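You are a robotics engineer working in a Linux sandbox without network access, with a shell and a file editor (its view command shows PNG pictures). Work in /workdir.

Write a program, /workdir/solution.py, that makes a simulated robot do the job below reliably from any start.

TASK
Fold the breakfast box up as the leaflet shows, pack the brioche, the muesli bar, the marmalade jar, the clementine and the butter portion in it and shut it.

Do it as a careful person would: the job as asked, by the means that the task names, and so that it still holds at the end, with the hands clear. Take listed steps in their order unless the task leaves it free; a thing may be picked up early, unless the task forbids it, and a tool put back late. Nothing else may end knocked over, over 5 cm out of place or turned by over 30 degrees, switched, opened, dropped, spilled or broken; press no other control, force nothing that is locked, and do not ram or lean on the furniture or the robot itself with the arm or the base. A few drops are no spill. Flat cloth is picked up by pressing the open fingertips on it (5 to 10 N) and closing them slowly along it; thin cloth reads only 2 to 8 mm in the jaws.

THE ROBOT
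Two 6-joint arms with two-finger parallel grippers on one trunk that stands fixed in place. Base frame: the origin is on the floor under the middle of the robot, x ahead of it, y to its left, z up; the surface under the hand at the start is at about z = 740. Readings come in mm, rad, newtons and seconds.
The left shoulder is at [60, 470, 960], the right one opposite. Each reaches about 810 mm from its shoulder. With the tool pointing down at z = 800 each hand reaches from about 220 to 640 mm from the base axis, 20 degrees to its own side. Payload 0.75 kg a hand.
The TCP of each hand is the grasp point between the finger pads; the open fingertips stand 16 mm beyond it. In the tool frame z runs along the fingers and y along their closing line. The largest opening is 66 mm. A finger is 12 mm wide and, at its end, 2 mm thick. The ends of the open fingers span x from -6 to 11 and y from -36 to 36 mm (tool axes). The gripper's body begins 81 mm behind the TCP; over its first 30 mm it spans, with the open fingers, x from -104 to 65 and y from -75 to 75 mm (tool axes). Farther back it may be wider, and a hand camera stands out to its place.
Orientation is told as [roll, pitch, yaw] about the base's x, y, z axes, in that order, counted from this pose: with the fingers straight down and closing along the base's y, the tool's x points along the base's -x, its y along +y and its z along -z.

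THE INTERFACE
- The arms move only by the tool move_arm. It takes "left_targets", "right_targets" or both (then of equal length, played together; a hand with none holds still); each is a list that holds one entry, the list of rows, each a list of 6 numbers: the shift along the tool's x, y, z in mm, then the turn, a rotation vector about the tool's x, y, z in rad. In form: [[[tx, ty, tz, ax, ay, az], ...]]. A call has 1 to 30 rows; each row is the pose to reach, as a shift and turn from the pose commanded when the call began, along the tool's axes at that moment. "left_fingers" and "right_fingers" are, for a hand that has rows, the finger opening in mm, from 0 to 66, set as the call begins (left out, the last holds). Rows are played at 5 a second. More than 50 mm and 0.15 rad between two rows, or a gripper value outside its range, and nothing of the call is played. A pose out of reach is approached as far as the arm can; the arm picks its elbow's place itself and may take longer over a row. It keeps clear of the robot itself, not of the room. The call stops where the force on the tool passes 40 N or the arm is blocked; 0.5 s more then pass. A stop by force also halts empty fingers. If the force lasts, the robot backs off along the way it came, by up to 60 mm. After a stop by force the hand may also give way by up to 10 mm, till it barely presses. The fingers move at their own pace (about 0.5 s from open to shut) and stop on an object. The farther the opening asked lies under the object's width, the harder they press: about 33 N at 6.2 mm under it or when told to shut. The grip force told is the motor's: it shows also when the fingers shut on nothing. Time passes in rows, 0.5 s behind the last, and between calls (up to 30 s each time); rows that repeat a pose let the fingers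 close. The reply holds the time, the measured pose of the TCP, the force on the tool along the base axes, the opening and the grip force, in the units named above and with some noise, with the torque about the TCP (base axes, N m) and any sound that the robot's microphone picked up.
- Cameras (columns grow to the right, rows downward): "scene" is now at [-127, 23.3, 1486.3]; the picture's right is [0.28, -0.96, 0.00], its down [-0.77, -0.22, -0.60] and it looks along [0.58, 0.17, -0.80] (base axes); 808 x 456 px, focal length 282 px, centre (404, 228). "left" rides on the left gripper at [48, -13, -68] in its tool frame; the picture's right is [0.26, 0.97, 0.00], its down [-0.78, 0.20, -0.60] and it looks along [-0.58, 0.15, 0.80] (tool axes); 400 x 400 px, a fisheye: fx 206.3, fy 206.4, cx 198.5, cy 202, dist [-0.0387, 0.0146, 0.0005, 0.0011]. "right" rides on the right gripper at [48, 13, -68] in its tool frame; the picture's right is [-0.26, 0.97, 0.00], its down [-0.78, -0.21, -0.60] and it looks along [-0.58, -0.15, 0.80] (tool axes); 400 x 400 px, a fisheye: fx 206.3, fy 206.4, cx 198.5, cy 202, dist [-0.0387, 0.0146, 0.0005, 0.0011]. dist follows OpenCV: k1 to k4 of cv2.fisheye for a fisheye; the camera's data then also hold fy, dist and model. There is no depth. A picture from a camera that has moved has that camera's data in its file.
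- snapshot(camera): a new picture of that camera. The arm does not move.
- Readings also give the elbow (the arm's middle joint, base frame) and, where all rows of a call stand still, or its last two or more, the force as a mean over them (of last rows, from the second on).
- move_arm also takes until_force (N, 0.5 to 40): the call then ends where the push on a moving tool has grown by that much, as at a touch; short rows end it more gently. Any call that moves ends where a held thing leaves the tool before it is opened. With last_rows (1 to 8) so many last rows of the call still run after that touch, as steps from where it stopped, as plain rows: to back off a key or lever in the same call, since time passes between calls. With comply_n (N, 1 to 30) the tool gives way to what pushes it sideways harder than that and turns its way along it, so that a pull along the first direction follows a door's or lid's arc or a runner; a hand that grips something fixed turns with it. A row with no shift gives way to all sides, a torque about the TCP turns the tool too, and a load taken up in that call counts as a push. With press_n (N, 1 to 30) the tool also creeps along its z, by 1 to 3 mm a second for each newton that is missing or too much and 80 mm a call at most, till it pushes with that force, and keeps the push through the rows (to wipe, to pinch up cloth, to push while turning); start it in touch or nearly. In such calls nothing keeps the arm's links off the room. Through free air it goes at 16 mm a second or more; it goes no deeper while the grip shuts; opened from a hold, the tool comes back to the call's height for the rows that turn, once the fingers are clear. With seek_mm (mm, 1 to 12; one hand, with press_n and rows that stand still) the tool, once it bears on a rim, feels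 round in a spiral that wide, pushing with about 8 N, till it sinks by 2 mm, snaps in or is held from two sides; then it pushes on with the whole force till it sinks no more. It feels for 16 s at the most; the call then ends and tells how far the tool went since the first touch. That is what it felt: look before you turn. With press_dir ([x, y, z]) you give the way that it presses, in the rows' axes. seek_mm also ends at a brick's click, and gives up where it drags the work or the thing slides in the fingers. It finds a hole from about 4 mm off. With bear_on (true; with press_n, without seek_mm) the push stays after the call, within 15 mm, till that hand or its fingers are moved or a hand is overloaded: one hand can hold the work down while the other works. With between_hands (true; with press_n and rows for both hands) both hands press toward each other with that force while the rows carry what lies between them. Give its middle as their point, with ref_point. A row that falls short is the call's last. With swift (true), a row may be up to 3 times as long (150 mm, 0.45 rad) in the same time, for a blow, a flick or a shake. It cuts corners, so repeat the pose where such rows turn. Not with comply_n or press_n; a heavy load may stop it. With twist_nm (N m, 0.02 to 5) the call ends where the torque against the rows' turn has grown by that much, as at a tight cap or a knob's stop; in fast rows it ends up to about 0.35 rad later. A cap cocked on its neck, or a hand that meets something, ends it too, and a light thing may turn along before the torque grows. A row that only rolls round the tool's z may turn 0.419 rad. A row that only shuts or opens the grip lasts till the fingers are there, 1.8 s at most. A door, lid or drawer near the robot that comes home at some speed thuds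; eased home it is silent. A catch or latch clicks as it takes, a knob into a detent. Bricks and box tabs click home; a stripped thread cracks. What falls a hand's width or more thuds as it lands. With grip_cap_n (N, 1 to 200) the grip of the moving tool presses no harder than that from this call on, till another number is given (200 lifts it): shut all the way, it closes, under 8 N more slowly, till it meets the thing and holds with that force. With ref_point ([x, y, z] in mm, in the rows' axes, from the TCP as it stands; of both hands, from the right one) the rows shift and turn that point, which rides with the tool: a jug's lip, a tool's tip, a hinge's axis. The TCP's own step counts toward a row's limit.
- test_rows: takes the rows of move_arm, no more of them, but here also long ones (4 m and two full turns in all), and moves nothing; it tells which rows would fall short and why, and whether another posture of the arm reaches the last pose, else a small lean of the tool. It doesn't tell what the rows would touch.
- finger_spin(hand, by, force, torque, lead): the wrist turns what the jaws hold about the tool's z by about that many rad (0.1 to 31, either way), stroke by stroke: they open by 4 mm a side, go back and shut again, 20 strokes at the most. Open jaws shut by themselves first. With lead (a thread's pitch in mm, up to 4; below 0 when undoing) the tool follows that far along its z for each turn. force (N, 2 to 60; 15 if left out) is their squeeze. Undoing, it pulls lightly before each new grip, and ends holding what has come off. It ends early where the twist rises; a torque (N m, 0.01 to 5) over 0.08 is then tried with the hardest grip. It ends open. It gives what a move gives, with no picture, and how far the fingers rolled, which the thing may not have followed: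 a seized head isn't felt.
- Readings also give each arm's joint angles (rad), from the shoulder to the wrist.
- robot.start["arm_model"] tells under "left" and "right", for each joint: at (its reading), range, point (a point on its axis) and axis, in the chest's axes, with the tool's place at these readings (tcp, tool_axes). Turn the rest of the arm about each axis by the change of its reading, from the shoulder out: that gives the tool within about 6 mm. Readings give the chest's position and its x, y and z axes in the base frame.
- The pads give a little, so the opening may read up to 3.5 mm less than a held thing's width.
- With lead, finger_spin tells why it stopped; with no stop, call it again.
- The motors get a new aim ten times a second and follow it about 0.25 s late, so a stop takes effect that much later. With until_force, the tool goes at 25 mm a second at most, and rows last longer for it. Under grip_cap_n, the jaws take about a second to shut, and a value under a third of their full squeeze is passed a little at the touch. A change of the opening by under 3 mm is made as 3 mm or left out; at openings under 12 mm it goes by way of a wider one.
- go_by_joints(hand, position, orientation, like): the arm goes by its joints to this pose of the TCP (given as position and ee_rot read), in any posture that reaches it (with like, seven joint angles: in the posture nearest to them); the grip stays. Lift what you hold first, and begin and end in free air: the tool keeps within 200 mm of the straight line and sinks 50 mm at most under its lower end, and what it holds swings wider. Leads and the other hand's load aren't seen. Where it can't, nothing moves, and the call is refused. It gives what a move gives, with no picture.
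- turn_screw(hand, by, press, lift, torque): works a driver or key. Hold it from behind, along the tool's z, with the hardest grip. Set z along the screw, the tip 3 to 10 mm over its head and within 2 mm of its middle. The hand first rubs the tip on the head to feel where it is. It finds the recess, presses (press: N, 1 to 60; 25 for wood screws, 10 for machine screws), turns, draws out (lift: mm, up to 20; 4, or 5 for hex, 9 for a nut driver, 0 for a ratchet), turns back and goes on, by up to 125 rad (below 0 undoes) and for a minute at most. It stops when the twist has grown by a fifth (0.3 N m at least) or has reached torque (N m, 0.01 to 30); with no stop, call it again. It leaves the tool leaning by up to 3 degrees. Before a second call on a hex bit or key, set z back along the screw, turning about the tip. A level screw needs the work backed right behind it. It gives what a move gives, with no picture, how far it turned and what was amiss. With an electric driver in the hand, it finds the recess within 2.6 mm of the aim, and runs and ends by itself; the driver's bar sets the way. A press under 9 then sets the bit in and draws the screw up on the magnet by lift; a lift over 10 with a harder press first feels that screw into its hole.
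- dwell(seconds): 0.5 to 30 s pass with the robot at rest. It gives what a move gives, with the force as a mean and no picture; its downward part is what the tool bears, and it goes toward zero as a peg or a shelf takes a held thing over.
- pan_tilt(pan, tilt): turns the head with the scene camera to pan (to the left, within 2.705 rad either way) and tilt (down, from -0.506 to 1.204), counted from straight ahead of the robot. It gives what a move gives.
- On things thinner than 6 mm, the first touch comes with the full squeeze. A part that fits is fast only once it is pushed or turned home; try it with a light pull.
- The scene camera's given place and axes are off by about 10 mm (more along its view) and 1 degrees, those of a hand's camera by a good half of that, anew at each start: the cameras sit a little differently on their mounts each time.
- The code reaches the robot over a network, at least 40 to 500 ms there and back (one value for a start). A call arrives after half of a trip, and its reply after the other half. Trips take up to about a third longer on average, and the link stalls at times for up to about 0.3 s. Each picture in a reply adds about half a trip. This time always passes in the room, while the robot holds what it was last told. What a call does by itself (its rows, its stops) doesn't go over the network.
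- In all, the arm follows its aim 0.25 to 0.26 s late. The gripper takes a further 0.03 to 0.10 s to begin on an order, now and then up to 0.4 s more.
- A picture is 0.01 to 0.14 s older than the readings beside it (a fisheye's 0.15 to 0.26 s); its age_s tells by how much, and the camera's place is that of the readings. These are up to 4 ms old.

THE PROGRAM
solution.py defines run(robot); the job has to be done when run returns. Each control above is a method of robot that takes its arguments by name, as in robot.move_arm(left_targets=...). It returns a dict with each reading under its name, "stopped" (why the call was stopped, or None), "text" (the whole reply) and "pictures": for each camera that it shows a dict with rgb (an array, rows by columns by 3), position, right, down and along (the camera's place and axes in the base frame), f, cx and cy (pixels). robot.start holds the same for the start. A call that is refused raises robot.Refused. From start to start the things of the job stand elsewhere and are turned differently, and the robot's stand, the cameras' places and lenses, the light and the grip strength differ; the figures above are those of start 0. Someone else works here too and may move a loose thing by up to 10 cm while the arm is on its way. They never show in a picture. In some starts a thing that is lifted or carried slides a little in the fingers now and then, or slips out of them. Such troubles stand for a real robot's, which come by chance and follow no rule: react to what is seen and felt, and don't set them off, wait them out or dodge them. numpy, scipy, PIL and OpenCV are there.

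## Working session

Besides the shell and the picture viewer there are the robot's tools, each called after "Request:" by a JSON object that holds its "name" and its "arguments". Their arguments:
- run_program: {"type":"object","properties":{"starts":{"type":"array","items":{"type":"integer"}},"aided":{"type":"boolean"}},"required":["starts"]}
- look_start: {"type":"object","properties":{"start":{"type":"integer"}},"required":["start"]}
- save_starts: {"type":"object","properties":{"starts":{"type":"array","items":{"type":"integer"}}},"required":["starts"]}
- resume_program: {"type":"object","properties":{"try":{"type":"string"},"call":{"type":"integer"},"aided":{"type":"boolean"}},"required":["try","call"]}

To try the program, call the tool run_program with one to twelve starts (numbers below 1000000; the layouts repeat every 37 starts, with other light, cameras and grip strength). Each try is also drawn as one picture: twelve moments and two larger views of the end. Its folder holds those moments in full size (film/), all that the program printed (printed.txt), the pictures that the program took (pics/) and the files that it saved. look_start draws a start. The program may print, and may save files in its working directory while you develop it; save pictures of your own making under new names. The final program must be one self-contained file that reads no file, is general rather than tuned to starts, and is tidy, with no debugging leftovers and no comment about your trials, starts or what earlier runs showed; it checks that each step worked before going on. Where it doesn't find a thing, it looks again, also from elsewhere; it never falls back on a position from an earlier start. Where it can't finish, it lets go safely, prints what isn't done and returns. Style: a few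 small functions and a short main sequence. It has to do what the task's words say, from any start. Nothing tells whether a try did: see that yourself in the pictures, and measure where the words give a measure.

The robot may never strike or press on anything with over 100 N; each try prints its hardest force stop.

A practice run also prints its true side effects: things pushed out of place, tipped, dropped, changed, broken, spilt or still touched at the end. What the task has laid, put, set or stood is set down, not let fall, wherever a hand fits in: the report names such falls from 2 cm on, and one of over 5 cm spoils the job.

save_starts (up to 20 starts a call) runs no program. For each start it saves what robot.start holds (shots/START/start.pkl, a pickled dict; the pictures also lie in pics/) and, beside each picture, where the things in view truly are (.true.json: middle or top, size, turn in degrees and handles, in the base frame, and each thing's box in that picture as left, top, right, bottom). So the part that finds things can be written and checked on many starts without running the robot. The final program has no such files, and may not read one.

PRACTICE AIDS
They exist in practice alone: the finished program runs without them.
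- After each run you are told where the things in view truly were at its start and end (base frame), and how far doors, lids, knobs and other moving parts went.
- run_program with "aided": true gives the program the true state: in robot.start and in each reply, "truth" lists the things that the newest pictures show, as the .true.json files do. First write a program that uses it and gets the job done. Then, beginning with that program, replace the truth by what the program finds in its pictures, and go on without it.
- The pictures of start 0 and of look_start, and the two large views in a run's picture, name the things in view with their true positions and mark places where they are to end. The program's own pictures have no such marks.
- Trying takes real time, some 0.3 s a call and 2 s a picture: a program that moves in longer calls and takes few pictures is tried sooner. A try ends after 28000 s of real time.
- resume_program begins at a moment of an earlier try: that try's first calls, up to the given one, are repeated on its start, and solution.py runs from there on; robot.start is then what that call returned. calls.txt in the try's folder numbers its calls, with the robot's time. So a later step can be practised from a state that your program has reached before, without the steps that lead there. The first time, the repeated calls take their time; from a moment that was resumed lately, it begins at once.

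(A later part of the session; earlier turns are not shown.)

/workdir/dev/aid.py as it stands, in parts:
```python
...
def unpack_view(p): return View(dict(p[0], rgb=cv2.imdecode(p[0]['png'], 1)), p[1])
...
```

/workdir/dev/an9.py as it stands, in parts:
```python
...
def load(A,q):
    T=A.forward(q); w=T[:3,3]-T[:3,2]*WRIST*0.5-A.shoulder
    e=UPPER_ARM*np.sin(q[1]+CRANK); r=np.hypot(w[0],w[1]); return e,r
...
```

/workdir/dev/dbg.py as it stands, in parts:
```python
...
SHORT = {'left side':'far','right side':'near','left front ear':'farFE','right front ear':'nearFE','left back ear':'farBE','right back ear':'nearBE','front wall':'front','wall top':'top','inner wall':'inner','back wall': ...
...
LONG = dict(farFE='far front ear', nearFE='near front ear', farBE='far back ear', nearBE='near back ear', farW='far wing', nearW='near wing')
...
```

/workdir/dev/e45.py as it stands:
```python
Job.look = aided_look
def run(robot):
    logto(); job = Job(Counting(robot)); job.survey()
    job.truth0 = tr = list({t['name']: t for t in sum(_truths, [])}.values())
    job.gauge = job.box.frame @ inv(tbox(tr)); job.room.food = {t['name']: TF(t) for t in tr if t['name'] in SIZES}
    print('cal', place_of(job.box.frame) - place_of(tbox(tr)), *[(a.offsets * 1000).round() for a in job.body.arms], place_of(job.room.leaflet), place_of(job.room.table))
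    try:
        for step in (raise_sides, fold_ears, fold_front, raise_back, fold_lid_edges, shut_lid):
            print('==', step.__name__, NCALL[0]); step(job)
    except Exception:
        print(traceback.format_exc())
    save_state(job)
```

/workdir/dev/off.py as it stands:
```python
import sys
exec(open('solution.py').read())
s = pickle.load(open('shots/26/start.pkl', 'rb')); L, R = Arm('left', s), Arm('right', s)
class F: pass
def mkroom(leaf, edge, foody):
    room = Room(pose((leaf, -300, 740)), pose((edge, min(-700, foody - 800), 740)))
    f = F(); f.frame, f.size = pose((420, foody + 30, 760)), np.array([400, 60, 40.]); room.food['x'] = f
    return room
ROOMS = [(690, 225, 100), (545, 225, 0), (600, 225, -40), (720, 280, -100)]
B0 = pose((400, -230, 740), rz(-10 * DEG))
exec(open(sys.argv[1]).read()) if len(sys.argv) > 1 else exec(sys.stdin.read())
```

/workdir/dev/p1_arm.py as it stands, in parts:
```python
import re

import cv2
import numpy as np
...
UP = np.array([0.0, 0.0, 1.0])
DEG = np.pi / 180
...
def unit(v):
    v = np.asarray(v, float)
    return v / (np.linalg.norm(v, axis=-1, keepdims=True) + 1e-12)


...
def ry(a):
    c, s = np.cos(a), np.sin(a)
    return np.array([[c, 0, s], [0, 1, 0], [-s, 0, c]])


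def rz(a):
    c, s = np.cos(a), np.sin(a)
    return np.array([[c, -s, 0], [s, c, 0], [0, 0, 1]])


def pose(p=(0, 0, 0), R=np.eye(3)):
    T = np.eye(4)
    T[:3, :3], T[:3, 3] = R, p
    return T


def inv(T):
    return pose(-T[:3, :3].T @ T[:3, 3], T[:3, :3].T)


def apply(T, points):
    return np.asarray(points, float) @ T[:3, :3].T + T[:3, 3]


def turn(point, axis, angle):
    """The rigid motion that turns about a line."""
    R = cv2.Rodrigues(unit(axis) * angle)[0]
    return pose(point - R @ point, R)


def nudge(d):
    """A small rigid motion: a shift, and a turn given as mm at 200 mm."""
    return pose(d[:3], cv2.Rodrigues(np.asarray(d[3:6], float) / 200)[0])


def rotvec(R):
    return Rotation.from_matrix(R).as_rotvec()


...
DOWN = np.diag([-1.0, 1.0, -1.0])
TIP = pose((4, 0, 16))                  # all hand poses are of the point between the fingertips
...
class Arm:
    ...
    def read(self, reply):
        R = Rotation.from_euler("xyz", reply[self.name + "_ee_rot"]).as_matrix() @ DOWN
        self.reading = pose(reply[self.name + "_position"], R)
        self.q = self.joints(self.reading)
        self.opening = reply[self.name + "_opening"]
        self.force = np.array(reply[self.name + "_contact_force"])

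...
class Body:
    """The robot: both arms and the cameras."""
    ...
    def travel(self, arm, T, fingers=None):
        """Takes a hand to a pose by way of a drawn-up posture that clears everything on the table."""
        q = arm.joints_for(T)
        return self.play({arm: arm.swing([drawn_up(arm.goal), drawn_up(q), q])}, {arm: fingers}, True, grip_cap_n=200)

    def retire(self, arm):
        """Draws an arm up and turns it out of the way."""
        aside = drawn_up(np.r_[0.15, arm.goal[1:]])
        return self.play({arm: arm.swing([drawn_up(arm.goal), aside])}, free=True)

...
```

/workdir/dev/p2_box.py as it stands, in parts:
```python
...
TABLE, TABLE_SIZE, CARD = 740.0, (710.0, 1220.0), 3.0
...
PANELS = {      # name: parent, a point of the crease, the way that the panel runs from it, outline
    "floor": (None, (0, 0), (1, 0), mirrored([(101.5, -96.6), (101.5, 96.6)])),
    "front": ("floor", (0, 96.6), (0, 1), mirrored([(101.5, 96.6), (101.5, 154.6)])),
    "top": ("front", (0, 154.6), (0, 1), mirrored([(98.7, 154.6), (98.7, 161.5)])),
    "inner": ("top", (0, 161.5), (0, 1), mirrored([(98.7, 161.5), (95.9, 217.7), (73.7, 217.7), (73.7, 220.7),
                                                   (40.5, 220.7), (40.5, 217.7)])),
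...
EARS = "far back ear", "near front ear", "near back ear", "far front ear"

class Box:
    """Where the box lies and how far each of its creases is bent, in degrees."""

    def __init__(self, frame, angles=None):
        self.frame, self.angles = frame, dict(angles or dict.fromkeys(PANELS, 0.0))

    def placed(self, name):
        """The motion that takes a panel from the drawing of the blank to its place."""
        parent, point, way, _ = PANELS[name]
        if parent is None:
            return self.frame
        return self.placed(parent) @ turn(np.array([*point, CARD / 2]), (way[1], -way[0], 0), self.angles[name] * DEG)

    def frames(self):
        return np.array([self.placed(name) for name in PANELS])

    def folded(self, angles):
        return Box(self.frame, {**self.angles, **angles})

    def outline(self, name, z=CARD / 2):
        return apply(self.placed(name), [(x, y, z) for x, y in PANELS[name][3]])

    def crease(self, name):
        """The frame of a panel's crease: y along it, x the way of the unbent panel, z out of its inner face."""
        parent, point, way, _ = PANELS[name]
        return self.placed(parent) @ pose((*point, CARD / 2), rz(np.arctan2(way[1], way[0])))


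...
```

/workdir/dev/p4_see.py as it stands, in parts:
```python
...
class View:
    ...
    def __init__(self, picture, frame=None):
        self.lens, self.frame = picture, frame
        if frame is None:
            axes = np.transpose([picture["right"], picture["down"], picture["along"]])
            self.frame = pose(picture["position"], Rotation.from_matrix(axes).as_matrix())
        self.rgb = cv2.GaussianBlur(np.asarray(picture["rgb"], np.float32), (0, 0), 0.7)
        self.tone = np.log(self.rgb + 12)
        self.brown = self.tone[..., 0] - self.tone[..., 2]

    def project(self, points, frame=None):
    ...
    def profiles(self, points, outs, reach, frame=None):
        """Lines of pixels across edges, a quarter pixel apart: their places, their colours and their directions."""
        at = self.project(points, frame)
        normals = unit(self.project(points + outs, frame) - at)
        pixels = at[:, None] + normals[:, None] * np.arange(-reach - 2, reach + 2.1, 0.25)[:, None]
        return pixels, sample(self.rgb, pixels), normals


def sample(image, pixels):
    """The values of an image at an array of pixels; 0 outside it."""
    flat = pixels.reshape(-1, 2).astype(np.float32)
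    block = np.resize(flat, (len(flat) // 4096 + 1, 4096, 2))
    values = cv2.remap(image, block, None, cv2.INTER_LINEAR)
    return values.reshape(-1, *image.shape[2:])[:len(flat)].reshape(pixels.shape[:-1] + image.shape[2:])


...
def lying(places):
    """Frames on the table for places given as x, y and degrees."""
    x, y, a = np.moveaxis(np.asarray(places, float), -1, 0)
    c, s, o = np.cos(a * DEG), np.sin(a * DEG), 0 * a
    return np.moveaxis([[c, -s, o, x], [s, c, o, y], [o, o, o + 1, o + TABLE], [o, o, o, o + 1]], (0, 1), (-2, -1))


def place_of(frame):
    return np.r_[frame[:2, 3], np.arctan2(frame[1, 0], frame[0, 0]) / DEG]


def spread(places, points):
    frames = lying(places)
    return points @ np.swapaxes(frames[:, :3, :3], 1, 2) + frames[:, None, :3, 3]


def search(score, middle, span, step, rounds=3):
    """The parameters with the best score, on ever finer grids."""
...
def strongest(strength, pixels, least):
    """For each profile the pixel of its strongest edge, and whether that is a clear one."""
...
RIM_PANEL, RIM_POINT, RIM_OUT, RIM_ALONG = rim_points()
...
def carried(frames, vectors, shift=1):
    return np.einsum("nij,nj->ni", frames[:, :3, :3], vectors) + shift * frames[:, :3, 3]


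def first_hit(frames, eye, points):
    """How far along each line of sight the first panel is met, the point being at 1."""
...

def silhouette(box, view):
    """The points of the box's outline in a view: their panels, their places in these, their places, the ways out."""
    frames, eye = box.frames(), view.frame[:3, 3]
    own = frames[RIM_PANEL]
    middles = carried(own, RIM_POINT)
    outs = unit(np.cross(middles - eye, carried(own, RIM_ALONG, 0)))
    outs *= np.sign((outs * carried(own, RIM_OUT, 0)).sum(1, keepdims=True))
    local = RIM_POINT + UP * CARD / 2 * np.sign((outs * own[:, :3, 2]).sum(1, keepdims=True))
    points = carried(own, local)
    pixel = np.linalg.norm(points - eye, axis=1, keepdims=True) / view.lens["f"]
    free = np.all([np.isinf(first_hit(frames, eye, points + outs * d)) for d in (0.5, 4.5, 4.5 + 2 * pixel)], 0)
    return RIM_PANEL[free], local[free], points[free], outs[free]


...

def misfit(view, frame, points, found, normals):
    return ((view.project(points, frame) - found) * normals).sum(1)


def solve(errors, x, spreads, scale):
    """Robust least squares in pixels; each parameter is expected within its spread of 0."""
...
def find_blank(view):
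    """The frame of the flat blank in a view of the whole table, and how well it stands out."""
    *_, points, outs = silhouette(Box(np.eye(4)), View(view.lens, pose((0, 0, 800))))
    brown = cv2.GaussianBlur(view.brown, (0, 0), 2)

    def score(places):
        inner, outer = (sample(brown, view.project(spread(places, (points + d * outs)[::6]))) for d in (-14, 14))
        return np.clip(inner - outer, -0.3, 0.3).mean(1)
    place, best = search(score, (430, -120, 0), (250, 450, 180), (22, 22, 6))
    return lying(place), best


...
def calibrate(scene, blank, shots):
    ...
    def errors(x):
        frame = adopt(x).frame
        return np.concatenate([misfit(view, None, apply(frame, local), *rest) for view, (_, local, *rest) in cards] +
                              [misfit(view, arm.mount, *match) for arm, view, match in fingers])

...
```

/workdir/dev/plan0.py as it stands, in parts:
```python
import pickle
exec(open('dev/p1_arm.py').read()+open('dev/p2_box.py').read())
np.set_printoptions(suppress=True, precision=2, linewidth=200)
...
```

View /workdir/view/m.png

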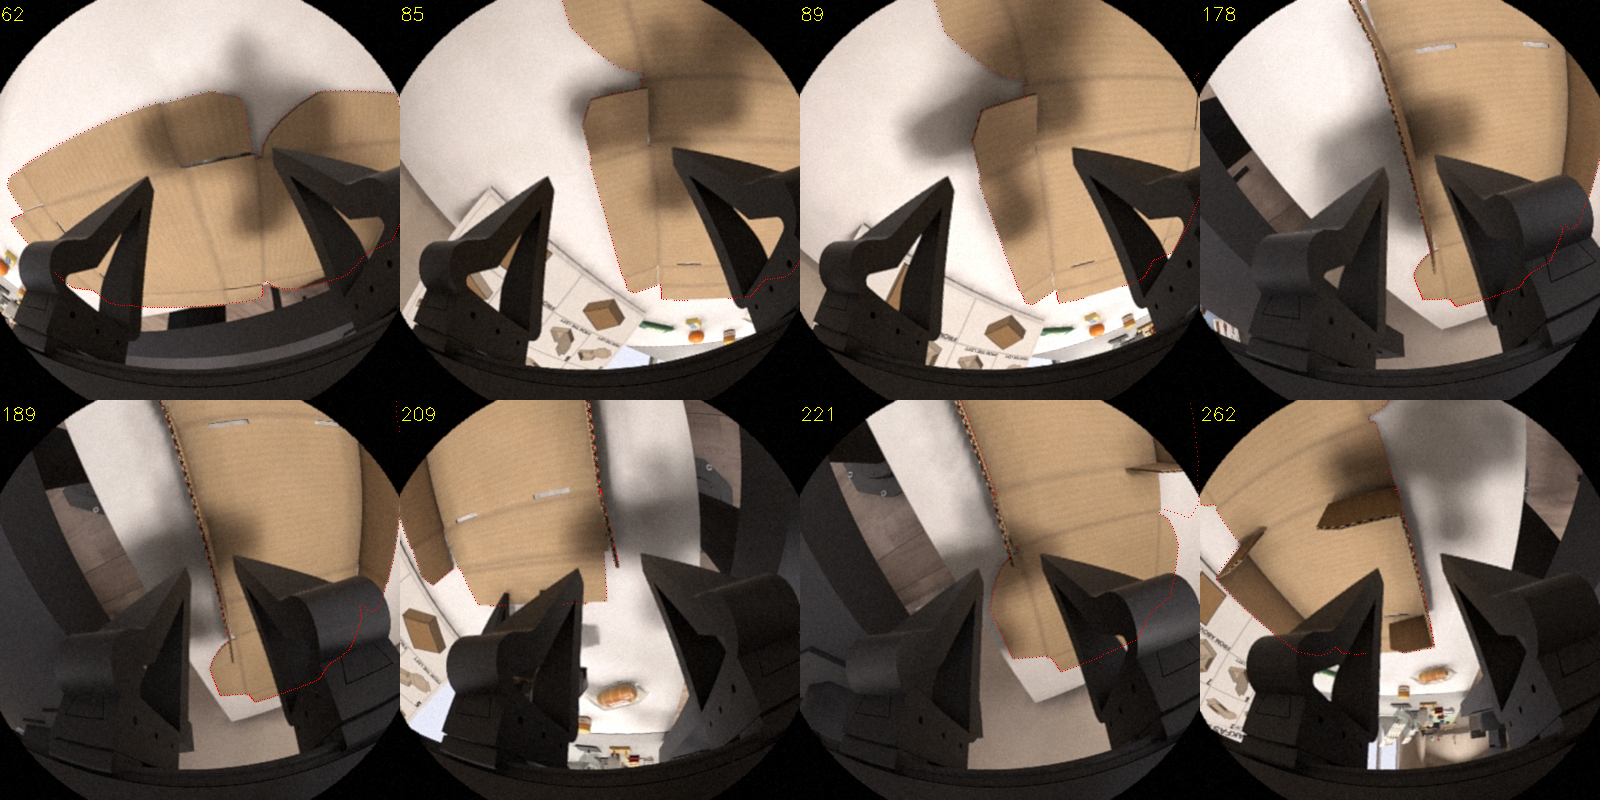

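```bash
cd /workdir; python - <<'E'
s=open('dev/p4_see.py').read()
a=s.index("def silhouette"); b=s.index("def misfit")
s=s[:a]+'''def contours(box, view):
    """The box's edges as a view shows them: panels, places in these, places, ways out, and which have no card behind."""
    frames, eye = box.frames(), view.frame[:3, 3]
    own = frames[RIM_PANEL]
    outs = unit(np.cross(carried(own, RIM_POINT) - eye, carried(own, RIM_ALONG, 0)))
    outs *= np.sign((outs * carried(own, RIM_OUT, 0)).sum(1, keepdims=True))
    local = RIM_POINT + UP * CARD / 2 * np.sign((outs * own[:, :3, 2]).sum(1, keepdims=True))
    points = carried(own, local)
    distance = np.linalg.norm(points - eye, axis=1, keepdims=True)
    beside = np.concatenate([points + outs * d for d in (0.5, 4.5, 4.5 + 2 * distance / view.lens["f"])])
    depth = (first_hit(frames, eye, beside).reshape(3, -1).min(0) - 1) * distance[:, 0]
    free = depth > 20
    return RIM_PANEL[free], local[free], points[free], outs[free], np.isinf(depth[free])


def match_card(view, box, reach):
    """Finds the box's edges within so many pixels of where they should be; also gives the panels of those it misses."""
    panels, local, points, outs, outermost = contours(box, view)
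    pixels, colours, normals = view.profiles(points, outs, reach)
    total, blue = colours.sum(-1), colours[..., 2]
    brown = (colours[..., 0] - blue) / (total + 10)
    fitting = np.where(outermost[:, None], brown[:, :-16] - brown[:, 16:] > 0.06, np.minimum(brown[:, :-16], brown[:, 16:]) > 0.11)
    found, clear = strongest((blue[:, 12:-4] - blue[:, 4:-12]) * fitting * (total[:, 16:] > 120), pixels, 6)
    hidden = ((total < 230) & (brown < 0.11)).any(1)
    return panels[clear], local[clear], found[clear], normals[clear], panels[~clear & ~hidden & outermost]


'''+s[b:]
s=s.replace("*_, points, outs = silhouette(","*_, points, outs, _ = contours(")
s=s.replace("(_, local, *rest) in cards","(_, local, *rest, _) in cards")
s+='''

def shift_box(box, views, span):
    """The box moved, within this span, to where its outline stands out best."""
    rims = []
    for view in views:
        *_, points, outs, outermost = contours(box, view)
        rims.append([apply(inv(box.frame), (points + d * outs)[outermost][::5]) for d in (-7, 7)])

    def score(places):
        total = 0
        for view, rim in zip(views, rims):
            inner, outer = (view.project(spread(places, points)) for points in rim)
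            step = np.clip(sample(view.brown, inner) - sample(view.brown, outer), -0.3, 0.3)
            total = total + (step * (sample(view.rgb[..., 2], outer) > 70)).sum(1)
        return total
    return Box(lying(search(score, place_of(box.frame), (span, span, span / 4), (9, 9, 3), 2)[0]), box.angles)


def fit_box(box, views, doubts, reaches):
    """Fits the box's place and creases to its edges, sought within these reaches (mm); doubts are in degrees."""
    names = list(PANELS)

    def model(x):
        return Box(lying(place_of(box.frame) + x[:3]), {n: box.angles[n] + d for n, d in zip(names, x[3:])})

    def errors(x):
        frames = model(x).frames()
        return np.concatenate([misfit(view, pose(d[:3]) @ view.frame @ nudge(d * (0, 0, 0, 1, 1, 1)),
                                      carried(frames[panels], local), found, normals)
                               for view, d, (panels, local, found, normals, _) in zip(views, x[18:].reshape(-1, 6), matches)])

    spreads = np.concatenate([(20, 20, 5), [doubts.get(n, 0.1 if abs(box.angles[n]) < 1 else 1) for n in names]] +
                             [[0.1, 0.1, 0.3] + [0.1] * 3 if "dist" in view.lens else [3, 3, 3] + [0.1] * 3 for view in views])
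    x = np.zeros(len(spreads))
    for reach in reaches:
        matches = [match_card(view, model(x), max(3, reach * (1.3 if "dist" in view.lens else 0.35))) for view in views]
        x = solve(errors, x, spreads, max(0.5, reach / 6))
    return model(x)


def support(box, views):
    """For each panel, how many points of its edges are seen in their place and how many are not."""
    seen, missed, frames = np.zeros(len(PANELS)), np.zeros(len(PANELS)), box.frames()
    for view in views:
        panels, local, found, normals, others = match_card(view, box, 3)
        close = np.exp(-(misfit(view, None, carried(frames[panels], local), found, normals) / 3) ** 2)
        np.add.at(seen, panels, close)
        np.add.at(missed, others, 1)
    return seen, missed


def likeliest(boxes, views):
    return max(boxes, key=lambda box: np.subtract(*support(box, views)).sum())


def track(box, views, ranges):
    """The box as these views show it; ranges name the creases that may be anywhere between two angles."""
    fits = []
    for span in (0, 54, 135):
        fits.append(fit_box(shift_box(box, views, span), views, dict.fromkeys(ranges, 5), (12, 6, 3)))
        seen, missed = support(fits[-1], views)
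        if seen.sum() > max(150, 4 * missed.sum()):
            break
    box = likeliest(fits, views)
    for name, (low, high) in ranges.items():
        box = likeliest([box] + [box.folded({name: angle}) for angle in np.arange(low, high, 4)], views)
    return fit_box(box, views, dict.fromkeys(ranges, 5), (4, 2))
'''
open('dev/p4_see.py','w').write(s)
s=open('dev/p2_box.py').read()
s=s.replace('''        parent, point, way, _ = PANELS[name]
        if parent is None:
            return self.frame
        return self.placed(parent) @ turn(np.array([*point, CARD / 2]), (way[1], -way[0], 0), self.angles[name] * DEG)
''','''        parent = PANELS[name][0]
        return self.placed(parent) @ folding(name, self.angles[name]) if parent else self.frame
''')
s=s.replace('''class Box:''','''@lru_cache(1000)
def folding(name, angle):
    _, point, way, _ = PANELS[name]
    return turn(np.array([*point, CARD / 2]), (way[1], -way[0], 0), angle * DEG)


class Box:''')
open('dev/p2_box.py','w').write(s)
s=open('dev/p1_arm.py').read()
s=s.replace("import re\n","import re\nfrom functools import lru_cache\n")
open('dev/p1_arm.py','w').write(s)
E
./mk dev/e45.py; cat > dev/t_track.py <<'E'
import os
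E=[]
for r in os.environ['RUNS'].split():
    d=pickle.load(open(f'runs/{r}/log.pkl','rb')); prev=dict.fromkeys(PANELS,0); t0=time.time()
    for e in d['log']:
        views=[unpack_view(p) for p in e['views']]; pred=Box(*e['pred']); true=Box(*e['true'])
        vis={LONG.get(SHORT[t['name'][14:]],SHORT[t['name'][14:]]) for t in e['truth'] if t['name'][14:] in SHORT}
        ranges={n:(min(prev[n],a)-5,a+12) for n,a in pred.angles.items() if abs(a-prev[n])>8 and n not in('top','inner','front')}
        ranges.update({n:(-12,35) for n in EARS if PANELS[n][0] in ranges})
        if 40<true.angles['front']<80 or (prev['back']<5 and e['n']>335): break
        b=track(pred,views,ranges); prev=true.angles; s,m=support(b,views)
        dp=place_of(b.frame)-place_of(true.frame); da={n:(round(b.angles[n]),round(true.angles[n])) for n in vis if abs(b.angles[n]-true.angles[n])>2.5}; E.append(np.r_[dp,s.sum(),m.sum()])
        if da or (abs(dp)>(3,3,1)).any() or s.sum()<4*m.sum(): print(r[-2:],e['n'],dp,da,int(s.sum()),int(m.sum()))
    print(r,'%.0fs'%(time.time()-t0))
print(len(E),np.median(np.abs(E),0),np.min(E,0),np.max(E,0))
E
export OMP_NUM_THREADS=1; (RUNS="089_start16 089_start7 089_start22" python dev/off.py dev/t_track.py > /tmp/a.txt 2>&1 &  RUNS="089_start26 089_start11 089_start29" python dev/off.py dev/t_track.py >/tmp/b.txt 2>&1; wait); cat /tmp/a.txt /tmp/b.txt | cut -c1-170
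```

```text
16 101 [-0.5  0.   0.1] {} 281 75
16 111 [ 0.6  1.7 -0. ] {} 288 76
16 151 [-0.1  1.   0. ] {'near': (21, 26)} 402 7
16 155 [ 0.5  1.4 -0. ] {'near': (22, 26)} 407 5
16 163 [ 0.6  1.7 -0.1] {'near': (39, 44)} 389 10
16 168 [ 0.6 -0.2 -0.1] {'near': (40, 44)} 408 2
16 233 [-1.2 -1.8  0.5] {'far back ear': (-1, 85)} 571 3
16 250 [-0.7  0.5 -0.2] {'near back ear': (-1, 86)} 489 7
16 279 [-1.1 -2.   0. ] {'near front ear': (85, 90), 'top': (0, 70), 'front': (0, 89), 'inner': (1, 92)} 527 42
16 292 [-0.7 -1.3  0.3] {'top': (70, 64), 'inner': (92, 116)} 436 14
16 304 [ 0.6 -0.8 -0.3] {'top': (84, 92), 'inner': (96, 87)} 522 1
16 331 [ 0.1  0.3 -0.4] {'top': (92, 86), 'inner': (88, 93)} 504 34
089_start16 19s
t7 67 [-0.2  0.5  0.1] {} 390 112
t7 75 [-0.1 -0.3  0.1] {'near': (22, 26)} 400 85
t7 87 [0.3 2.2 0.1] {'near': (39, 42)} 415 47
t7 92 [ 0.5  2.  -0.2] {'near': (39, 42)} 391 30
t7 119 [-0.5 -0.8  0.1] {} 496 145
t7 129 [-0.3 -1.4 -0.1] {} 491 158
t7 210 [ 0.8  0.1 -0.1] {} 360 145
t7 222 [-1.1 -0.9 -0. ] {'far back ear': (-2, 86)} 475 119
t7 234 [ 0.6 -0.1 -0. ] {'near back ear': (-1, 86), 'far front ear': (79, 86)} 496 53
t7 267 [-0.7 -0.6  0.3] {'near front ear': (86, 90), 'top': (0, 97), 'front': (0, 90), 'far front ear': (85, 90), 'inner': (1, 48)} 439 113
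t7 280 [ 0.6 -0.7 -0.3] {'top': (97, 91), 'inner': (48, 72)} 362 78
089_start7 19s
22 155 [-0.3 -0.3 -0.1] {'near back ear': (27, 0)} 264 6
22 172 [ 0.8 -1.6 -0.1] {'near': (41, 44)} 315 20
22 202 [-0.   0.3 -0.1] {'top': (4, 0)} 539 48
22 213 [-1.2 -1.5 -0.2] {'far': (67, 70)} 385 13
089_start22 14s
100 [  0.4   0.6   0.1 416.9  30. ] [ -1.6  -2.   -0.4 231.    1. ] [  1.1   2.2   0.5 630.6 158. ]
26 41 [ 0.4 -1.6 -0.1] {} 345 125
26 51 [ 0.5 -0.8 -0.1] {} 305 122
26 63 [ 1.8 -1.6 -0.2] {} 349 129
26 68 [ 2.3 -2.5 -0.2] {} 246 112
26 76 [ 0.8 -3.5 -0.1] {'near': (21, 27)} 278 59
26 81 [ 2.6 -1.3 -0.2] {'near': (23, 27)} 401 56
26 89 [ 3.3  2.6 -0.1] {'near': (37, 42)} 368 38
26 94 [ 2.4 -2.3 -0.4] {'near': (37, 42)} 394 7
26 143 [ 1.6 -0.7 -0.1] {'far back ear': (24, 19)} 494 43
26 187 [ 2.  -2.6 -0.1] {} 272 93
26 216 [ 0.2 -3.3 -0.2] {} 358 16
26 240 [ 0.6  0.2 -0.1] {'far back ear': (-2, 86)} 498 79
26 252 [ 0.3  1.3 -0.3] {'near back ear': (0, 87)} 515 24
26 285 [ 0.4 -1.1  0.2] {'top': (0, 90), 'near front ear': (87, 90), 'inner': (0, 66), 'front': (0, 89)} 456 66
26 298 [ 1.6  0.4 -0.2] {'top': (90, 83), 'inner': (66, 83)} 392 31
089_start26 19s
11 85 [ 1.3 -0.4 -0.2] {'near': (23, 28)} 417 44
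11 89 [ 2.   0.  -0.1] {'near': (24, 28)} 439 39
11 97 [2.2 2.4 0.1] {'near': (40, 44)} 354 76
11 102 [ 1.3 -0.6 -0. ] {'near': (41, 44)} 413 7
11 127 [ 1.2 -3.7  0. ] {} 345 53
11 185 [ 0.8 -0.9  0.1] {'near back ear': (-3, 4)} 375 44
11 199 [-0.2 -3.1 -0.2] {} 348 77
11 204 [ 0.  -1.5 -0.1] {} 400 116
089_start11 16s
29 89 [-0.3  1.8  0. ] {'near front ear': (28, 24), 'near': (24, 28)} 367 35
29 93 [-0.5  2.   0. ] {'near front ear': (27, 24), 'near': (25, 28)} 362 32
089_start29 15s
96 [  0.9   0.7   0.1 438.1  37. ] [ -1.2  -3.7  -0.4 246.    0. ] [  3.3   2.6   0.2 612.6 129. ]
```

```bash
cd /workdir; cat > /tmp/o.py <<'E'
d=pickle.load(open('runs/089_start16/log.pkl','rb')); ims=[]
for n in (155,163):
    e=[e for e in d['log'] if e['n']==n][0]; views=[unpack_view(p) for p in e['views']]; v=views[0]; im=cv2.resize(v.lens['rgb'],None,fx=2,fy=2)
    T=Box(*e['true']); b=track(T,views,{'near':(10,50)})
    for B,c in ((T,(255,0,0)),(b,(0,255,0))):
        for p in v.project(contours(B,v)[2]): cv2.circle(im,tuple((2*p+.5).round().astype(int)),1,c,-1)
    ims.append(im[:640,100:700])
cv2.imwrite('view/m.png',np.hstack(ims)[...,::-1])
E
python dev/off.py /tmp/o.py
```

```text
(no output)
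```

View /workdir/view/m.png

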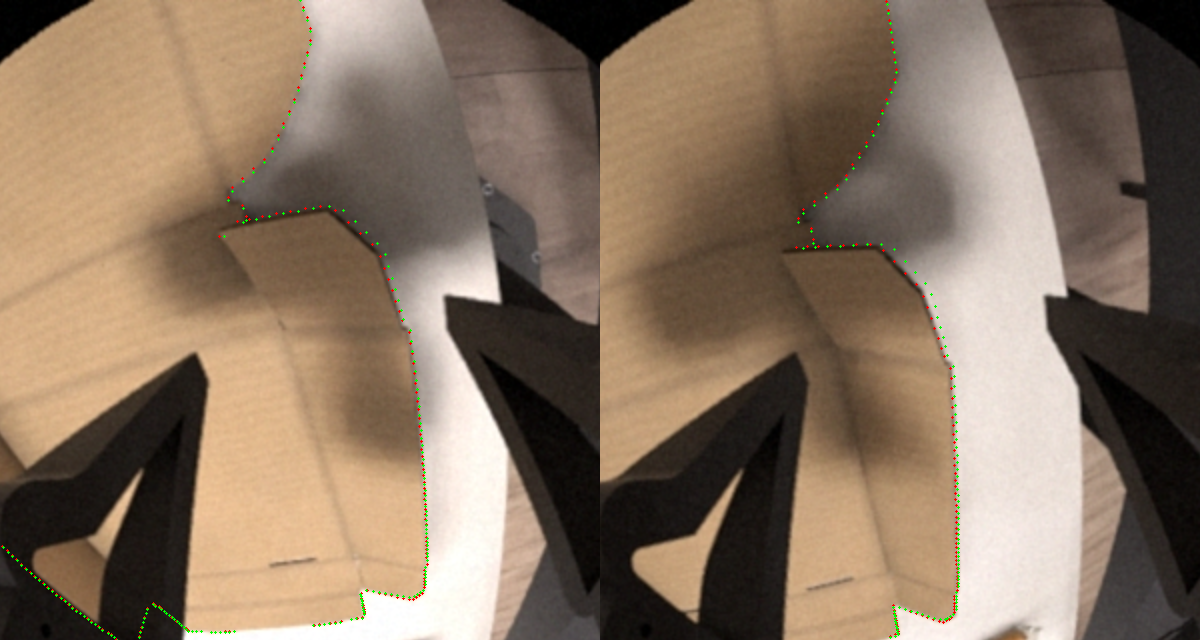

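```bash
cd /workdir; python - <<'E'
s=open('dev/p4_see.py').read()
s=s.replace("carried(frames[panels], local), found, normals)\n                               for view, d","carried(frames[panels], local), found, normals) * view.weight\n                               for view, d")
s=s.replace("self.lens, self.frame = picture, frame\n","self.lens, self.frame, self.weight = picture, frame, 1.0 if \"dist\" in picture else 0.3\n")
s=s.replace('reach * (1.3 if "dist" in view.lens else 0.35)','1.3 * reach * view.weight')
open('dev/p4_see.py','w').write(s)
s=open('dev/t_track.py').read()
s=s.replace("        if 40<true","        pred.angles.update({n:true.angles[n] for n in ('front','top','inner')}); pred.angles.update({n:87 for n in EARS if true.angles[n]>70 and pred.angles[n]<40})\n        if 40<true").replace(" or s.sum()<4*m.sum()","").replace("(3,3,1)","(4,4,1)")
open('dev/t_track.py','w').write(s)
E
./mk dev/e45.py;export OMP_NUM_THREADS=1; (RUNS="089_start16 089_start7 089_start22" python dev/off.py dev/t_track.py > /tmp/a.txt 2>&1 &  RUNS="089_start26 089_start11 089_start29" python dev/off.py dev/t_track.py >/tmp/b.txt 2>&1; wait); cat /tmp/a.txt /tmp/b.txt | cut -c1-170
cat > dev/e46.py <<'E'
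def run(robot):
    b = Body(robot); R = b.right
    b.retire(b.left); b.travel(R, pose((400, -400, 900), DOWN))
    def probe(y, z, yaw, tilt):
        rot = ry(-tilt * DEG) @ rz(yaw * DEG) @ DOWN; lo, hi = 120, 376
        for _ in range(6):
            x = (lo + hi) / 2
            rows = [[float(v) for v in (*D[:3, 3], *rotvec(D[:3, :3]))] for D in (inv(R.told) @ pose((xx, y, z), rot) @ inv(TIP) for xx in (400, x))]
            t = robot.test_rows(right_targets=[rows])['text']
            if 'short by' in t: lo = x; why = t
            else: hi = x
        return f"{hi:.0f}" + ('' if lo == 120 or 'body' in why else '*')
    for y in (-470, -280, -120):
        for z in (750, 780, 820):
            print(y, z, [probe(y, z, yaw, tilt) for yaw, tilt in ((0, 0), (90, 0), (170, 0), (90, 10), (90, 30))])
E
./mk dev/e46.py
```

```text
16 221 [-4.3  0.6  0.5] {'near': (87, 84)} 505 35
16 250 [-4.5 -2.   0.3] {'far': (80, 84), 'near': (87, 84)} 500 12
16 257 [-4.2 -1.5  0.3] {'near': (87, 84)} 502 24
16 279 [-1.  -0.8 -0. ] {'far front ear': (86, 90), 'near front ear': (84, 90)} 615 12
089_start16 21s
t7 234 [ 0.8 -0.3 -0. ] {'far front ear': (81, 86)} 525 54
t7 267 [-0.6 -0.5  0.3] {'far front ear': (86, 90), 'near front ear': (86, 90)} 452 82
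089_start7 21s
22 143 [-0.1 -0.9  0.1] {'near front ear': (26, 29)} 310 5
22 155 [-0.5 -0.3 -0.1] {'near back ear': (33, 0), 'near front ear': (27, 24)} 261 6
089_start22 15s
100 [  0.4   0.6   0.1 418.5  29. ] [ -4.5  -2.1  -0.4 228.7   1. ] [  1.1   1.6   0.5 632.8 159. ]
26 76 [-0.6 -2.7  0.1] {'near': (23, 27)} 286 56
26 94 [ 1.8 -2.3 -0.4] {'near': (39, 42)} 391 8
26 143 [ 1.9 -0.4 -0.2] {'far back ear': (25, 19)} 489 46
26 187 [ 0.8 -2.3 -0.4] {'far': (83, 86)} 280 92
26 285 [1.4 0.4 0.1] {'near front ear': (87, 90), 'far front ear': (86, 90)} 529 32
089_start26 22s
11 185 [ 0.9 -0.7  0.1] {'near back ear': (-3, 4)} 374 44
11 211 [ 2.  -1.  -0.3] {'far front ear': (-9, -11)} 463 91
089_start11 19s
089_start29 16s
96 [  0.9   0.7   0.1 436.5  34.5] [ -1.3  -3.3  -0.4 250.3   0. ] [  3.    1.8   0.2 615.5 129. ]
```

Request:
{"name": "run_program", "arguments": {"starts": [7], "aided": true}}

```text
start 7: the program ran to its end; ended at 46 s after 272 calls; force stops 0; side effects: none; picture: runs/090_start7/film.png
truly, at the start (base frame, mm): breakfast box middle [435.0, -220.0, 741.0], turned -166.0 degrees; brioche middle [386.0, 236.0, 757.0], turned -118.0 degrees; breakfast box inside top [435.0, -221.0, 743.0], turned -166.0 degrees; muesli bar middle [514.0, 193.0, 749.0], turned 66.0 degrees; marmalade jar middle [598.0, 91.0, 760.0], turned 16.0 degrees; clementine middle [305.0, 34.0, 759.0], turned -4.0 degrees; butter portion middle [303.0, 155.0, 748.0], turned -69.0 degrees; breakfast box front wall middle [404.0, -98.0, 741.0], turned to -0.0 degrees (shut 90.0, open 0.0); breakfast box wall top middle [396.0, -66.0, 741.0], turned to -0.0 degrees (shut 90.0, open 0.0); breakfast box right front ear middle [278.0, -132.0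, 741.0], turned to -0.0 degrees (shut 90.0, open 0.0); breakfast box right side middle [308.0, -251.0, 741.0], turned to 0.0 degrees (shut 90.0, open 0.0); breakfast box inner wall middle [388.0, -35.0, 741.0], turned to -0.0 degrees (shut 90.0, open 0.0); breakfast box left front ear middle [531.0, -69.0, 741.0], turned to -0.0 degrees (shut 90.0, open 0.0); breakfast box left side middle [561.0, -188.0, 741.0], turned to 0.0 degrees (shut 90.0, open 0.0); breakfast box back wall middle [465.0, -342.0, 741.0], turned to -0.0 degrees (shut 90.0, open 0.0); breakfast box right back ear middle [338.0, -370.0, 741.0], turned to 0.0 degrees (shut 90.0, open 0.0)
truly, at the end (base frame, mm): breakfast box middle [435.0, -220.0, 741.0], turned -166.0 degrees; brioche middle [386.0, 236.0, 757.0], turned -118.0 degrees; breakfast box inside top [435.0, -221.0, 743.0], turned -166.0 degrees; muesli bar middle [514.0, 193.0, 749.0], turned 66.0 degrees; marmalade jar middle [598.0, 91.0, 760.0], turned 16.0 degrees; clementine middle [305.0, 34.0, 759.0], turned -4.0 degrees; butter portion middle [303.0, 155.0, 748.0], turned -69.0 degrees; breakfast box right back ear middle [338.0, -370.0, 741.0], turned to 0.0 degrees (shut 90.0, open 0.0); breakfast box back wall middle [465.0, -342.0, 741.0], turned to -0.0 degrees (shut 90.0, open 0.0); breakfast box right lid wing middle [379.0, -491.0, 741.0], turned to 0.0 degrees (shut 90.0, open 0.0); breakfast box lid middle [495.0, -459.0, 741.0], turned to 0.0 degrees (shut 90.0, open 0.0); breakfast box right side middle [308.0, -251.0, 741.0], turned to 0.0 degrees (shut 90.0, open 0.0); breakfast box lid flap middle [523.0, -571.0, 741.0], turned to 0.0 degrees (shut 90.0, open 0.0); breakfast box left back ear middle [591.0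, -307.0, 741.0], turned to 0.0 degrees (shut 90.0, open 0.0); breakfast box left lid wing middle [612.0, -433.0, 741.0], turned to 0.0 degrees (shut 90.0, open 0.0); breakfast box left side middle [561.0, -188.0, 741.0], turned to 0.0 degrees (shut 90.0, open 0.0)
truly, parts that move: breakfast box front wall turns from 90 (shut) to 0 (open) degrees: -0 at the start, -0 to -0 on the way, -0 at the end; breakfast box wall top turns from 90 (shut) to 0 (open) degrees: -0 at the start, -0 to -0 on the way, -0 at the end; breakfast box right front ear turns from 90 (shut) to 0 (open) degrees: -0 at the start, -0 to -0 on the way, -0 at the end; breakfast box right side turns from 90 (shut) to 0 (open) degrees: 0 at the start, 0 to 0 on the way, 0 at the end; breakfast box inner wall turns from 90 (shut) to 0 (open) degrees: -0 at the start, -0 to -0 on the way, -0 at the end; breakfast box left front ear turns from 90 (shut) to 0 (open) degrees: -0 at the start, -0 to -0 on the way, -0 at the end; breakfast box left side turns from 90 (shut) to 0 (open) degrees: 0 at the start, 0 to 0 on the way, 0 at the end; breakfast box back wall turns from 90 (shut) to 0 (open) degrees: -0 at the start, -0 to -0 on the way, -0 at the end
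-470 750 ['224', '240', '276', '264', '296']
-470 780 ['220', '240', '260', '256', '376*']
-470 820 ['192', '224', '232', '244', '284']
-280 750 ['200', '236', '216', '264', '296']
-280 780 ['192', '232', '208', '244', '288']
-280 820 ['180', '216', '192', '220', '244']
-120 750 ['200', '236', '216', '264', '296']
-120 780 ['188', '232', '208', '244', '288']
-120 820 ['180', '216', '188', '220', '244']
```

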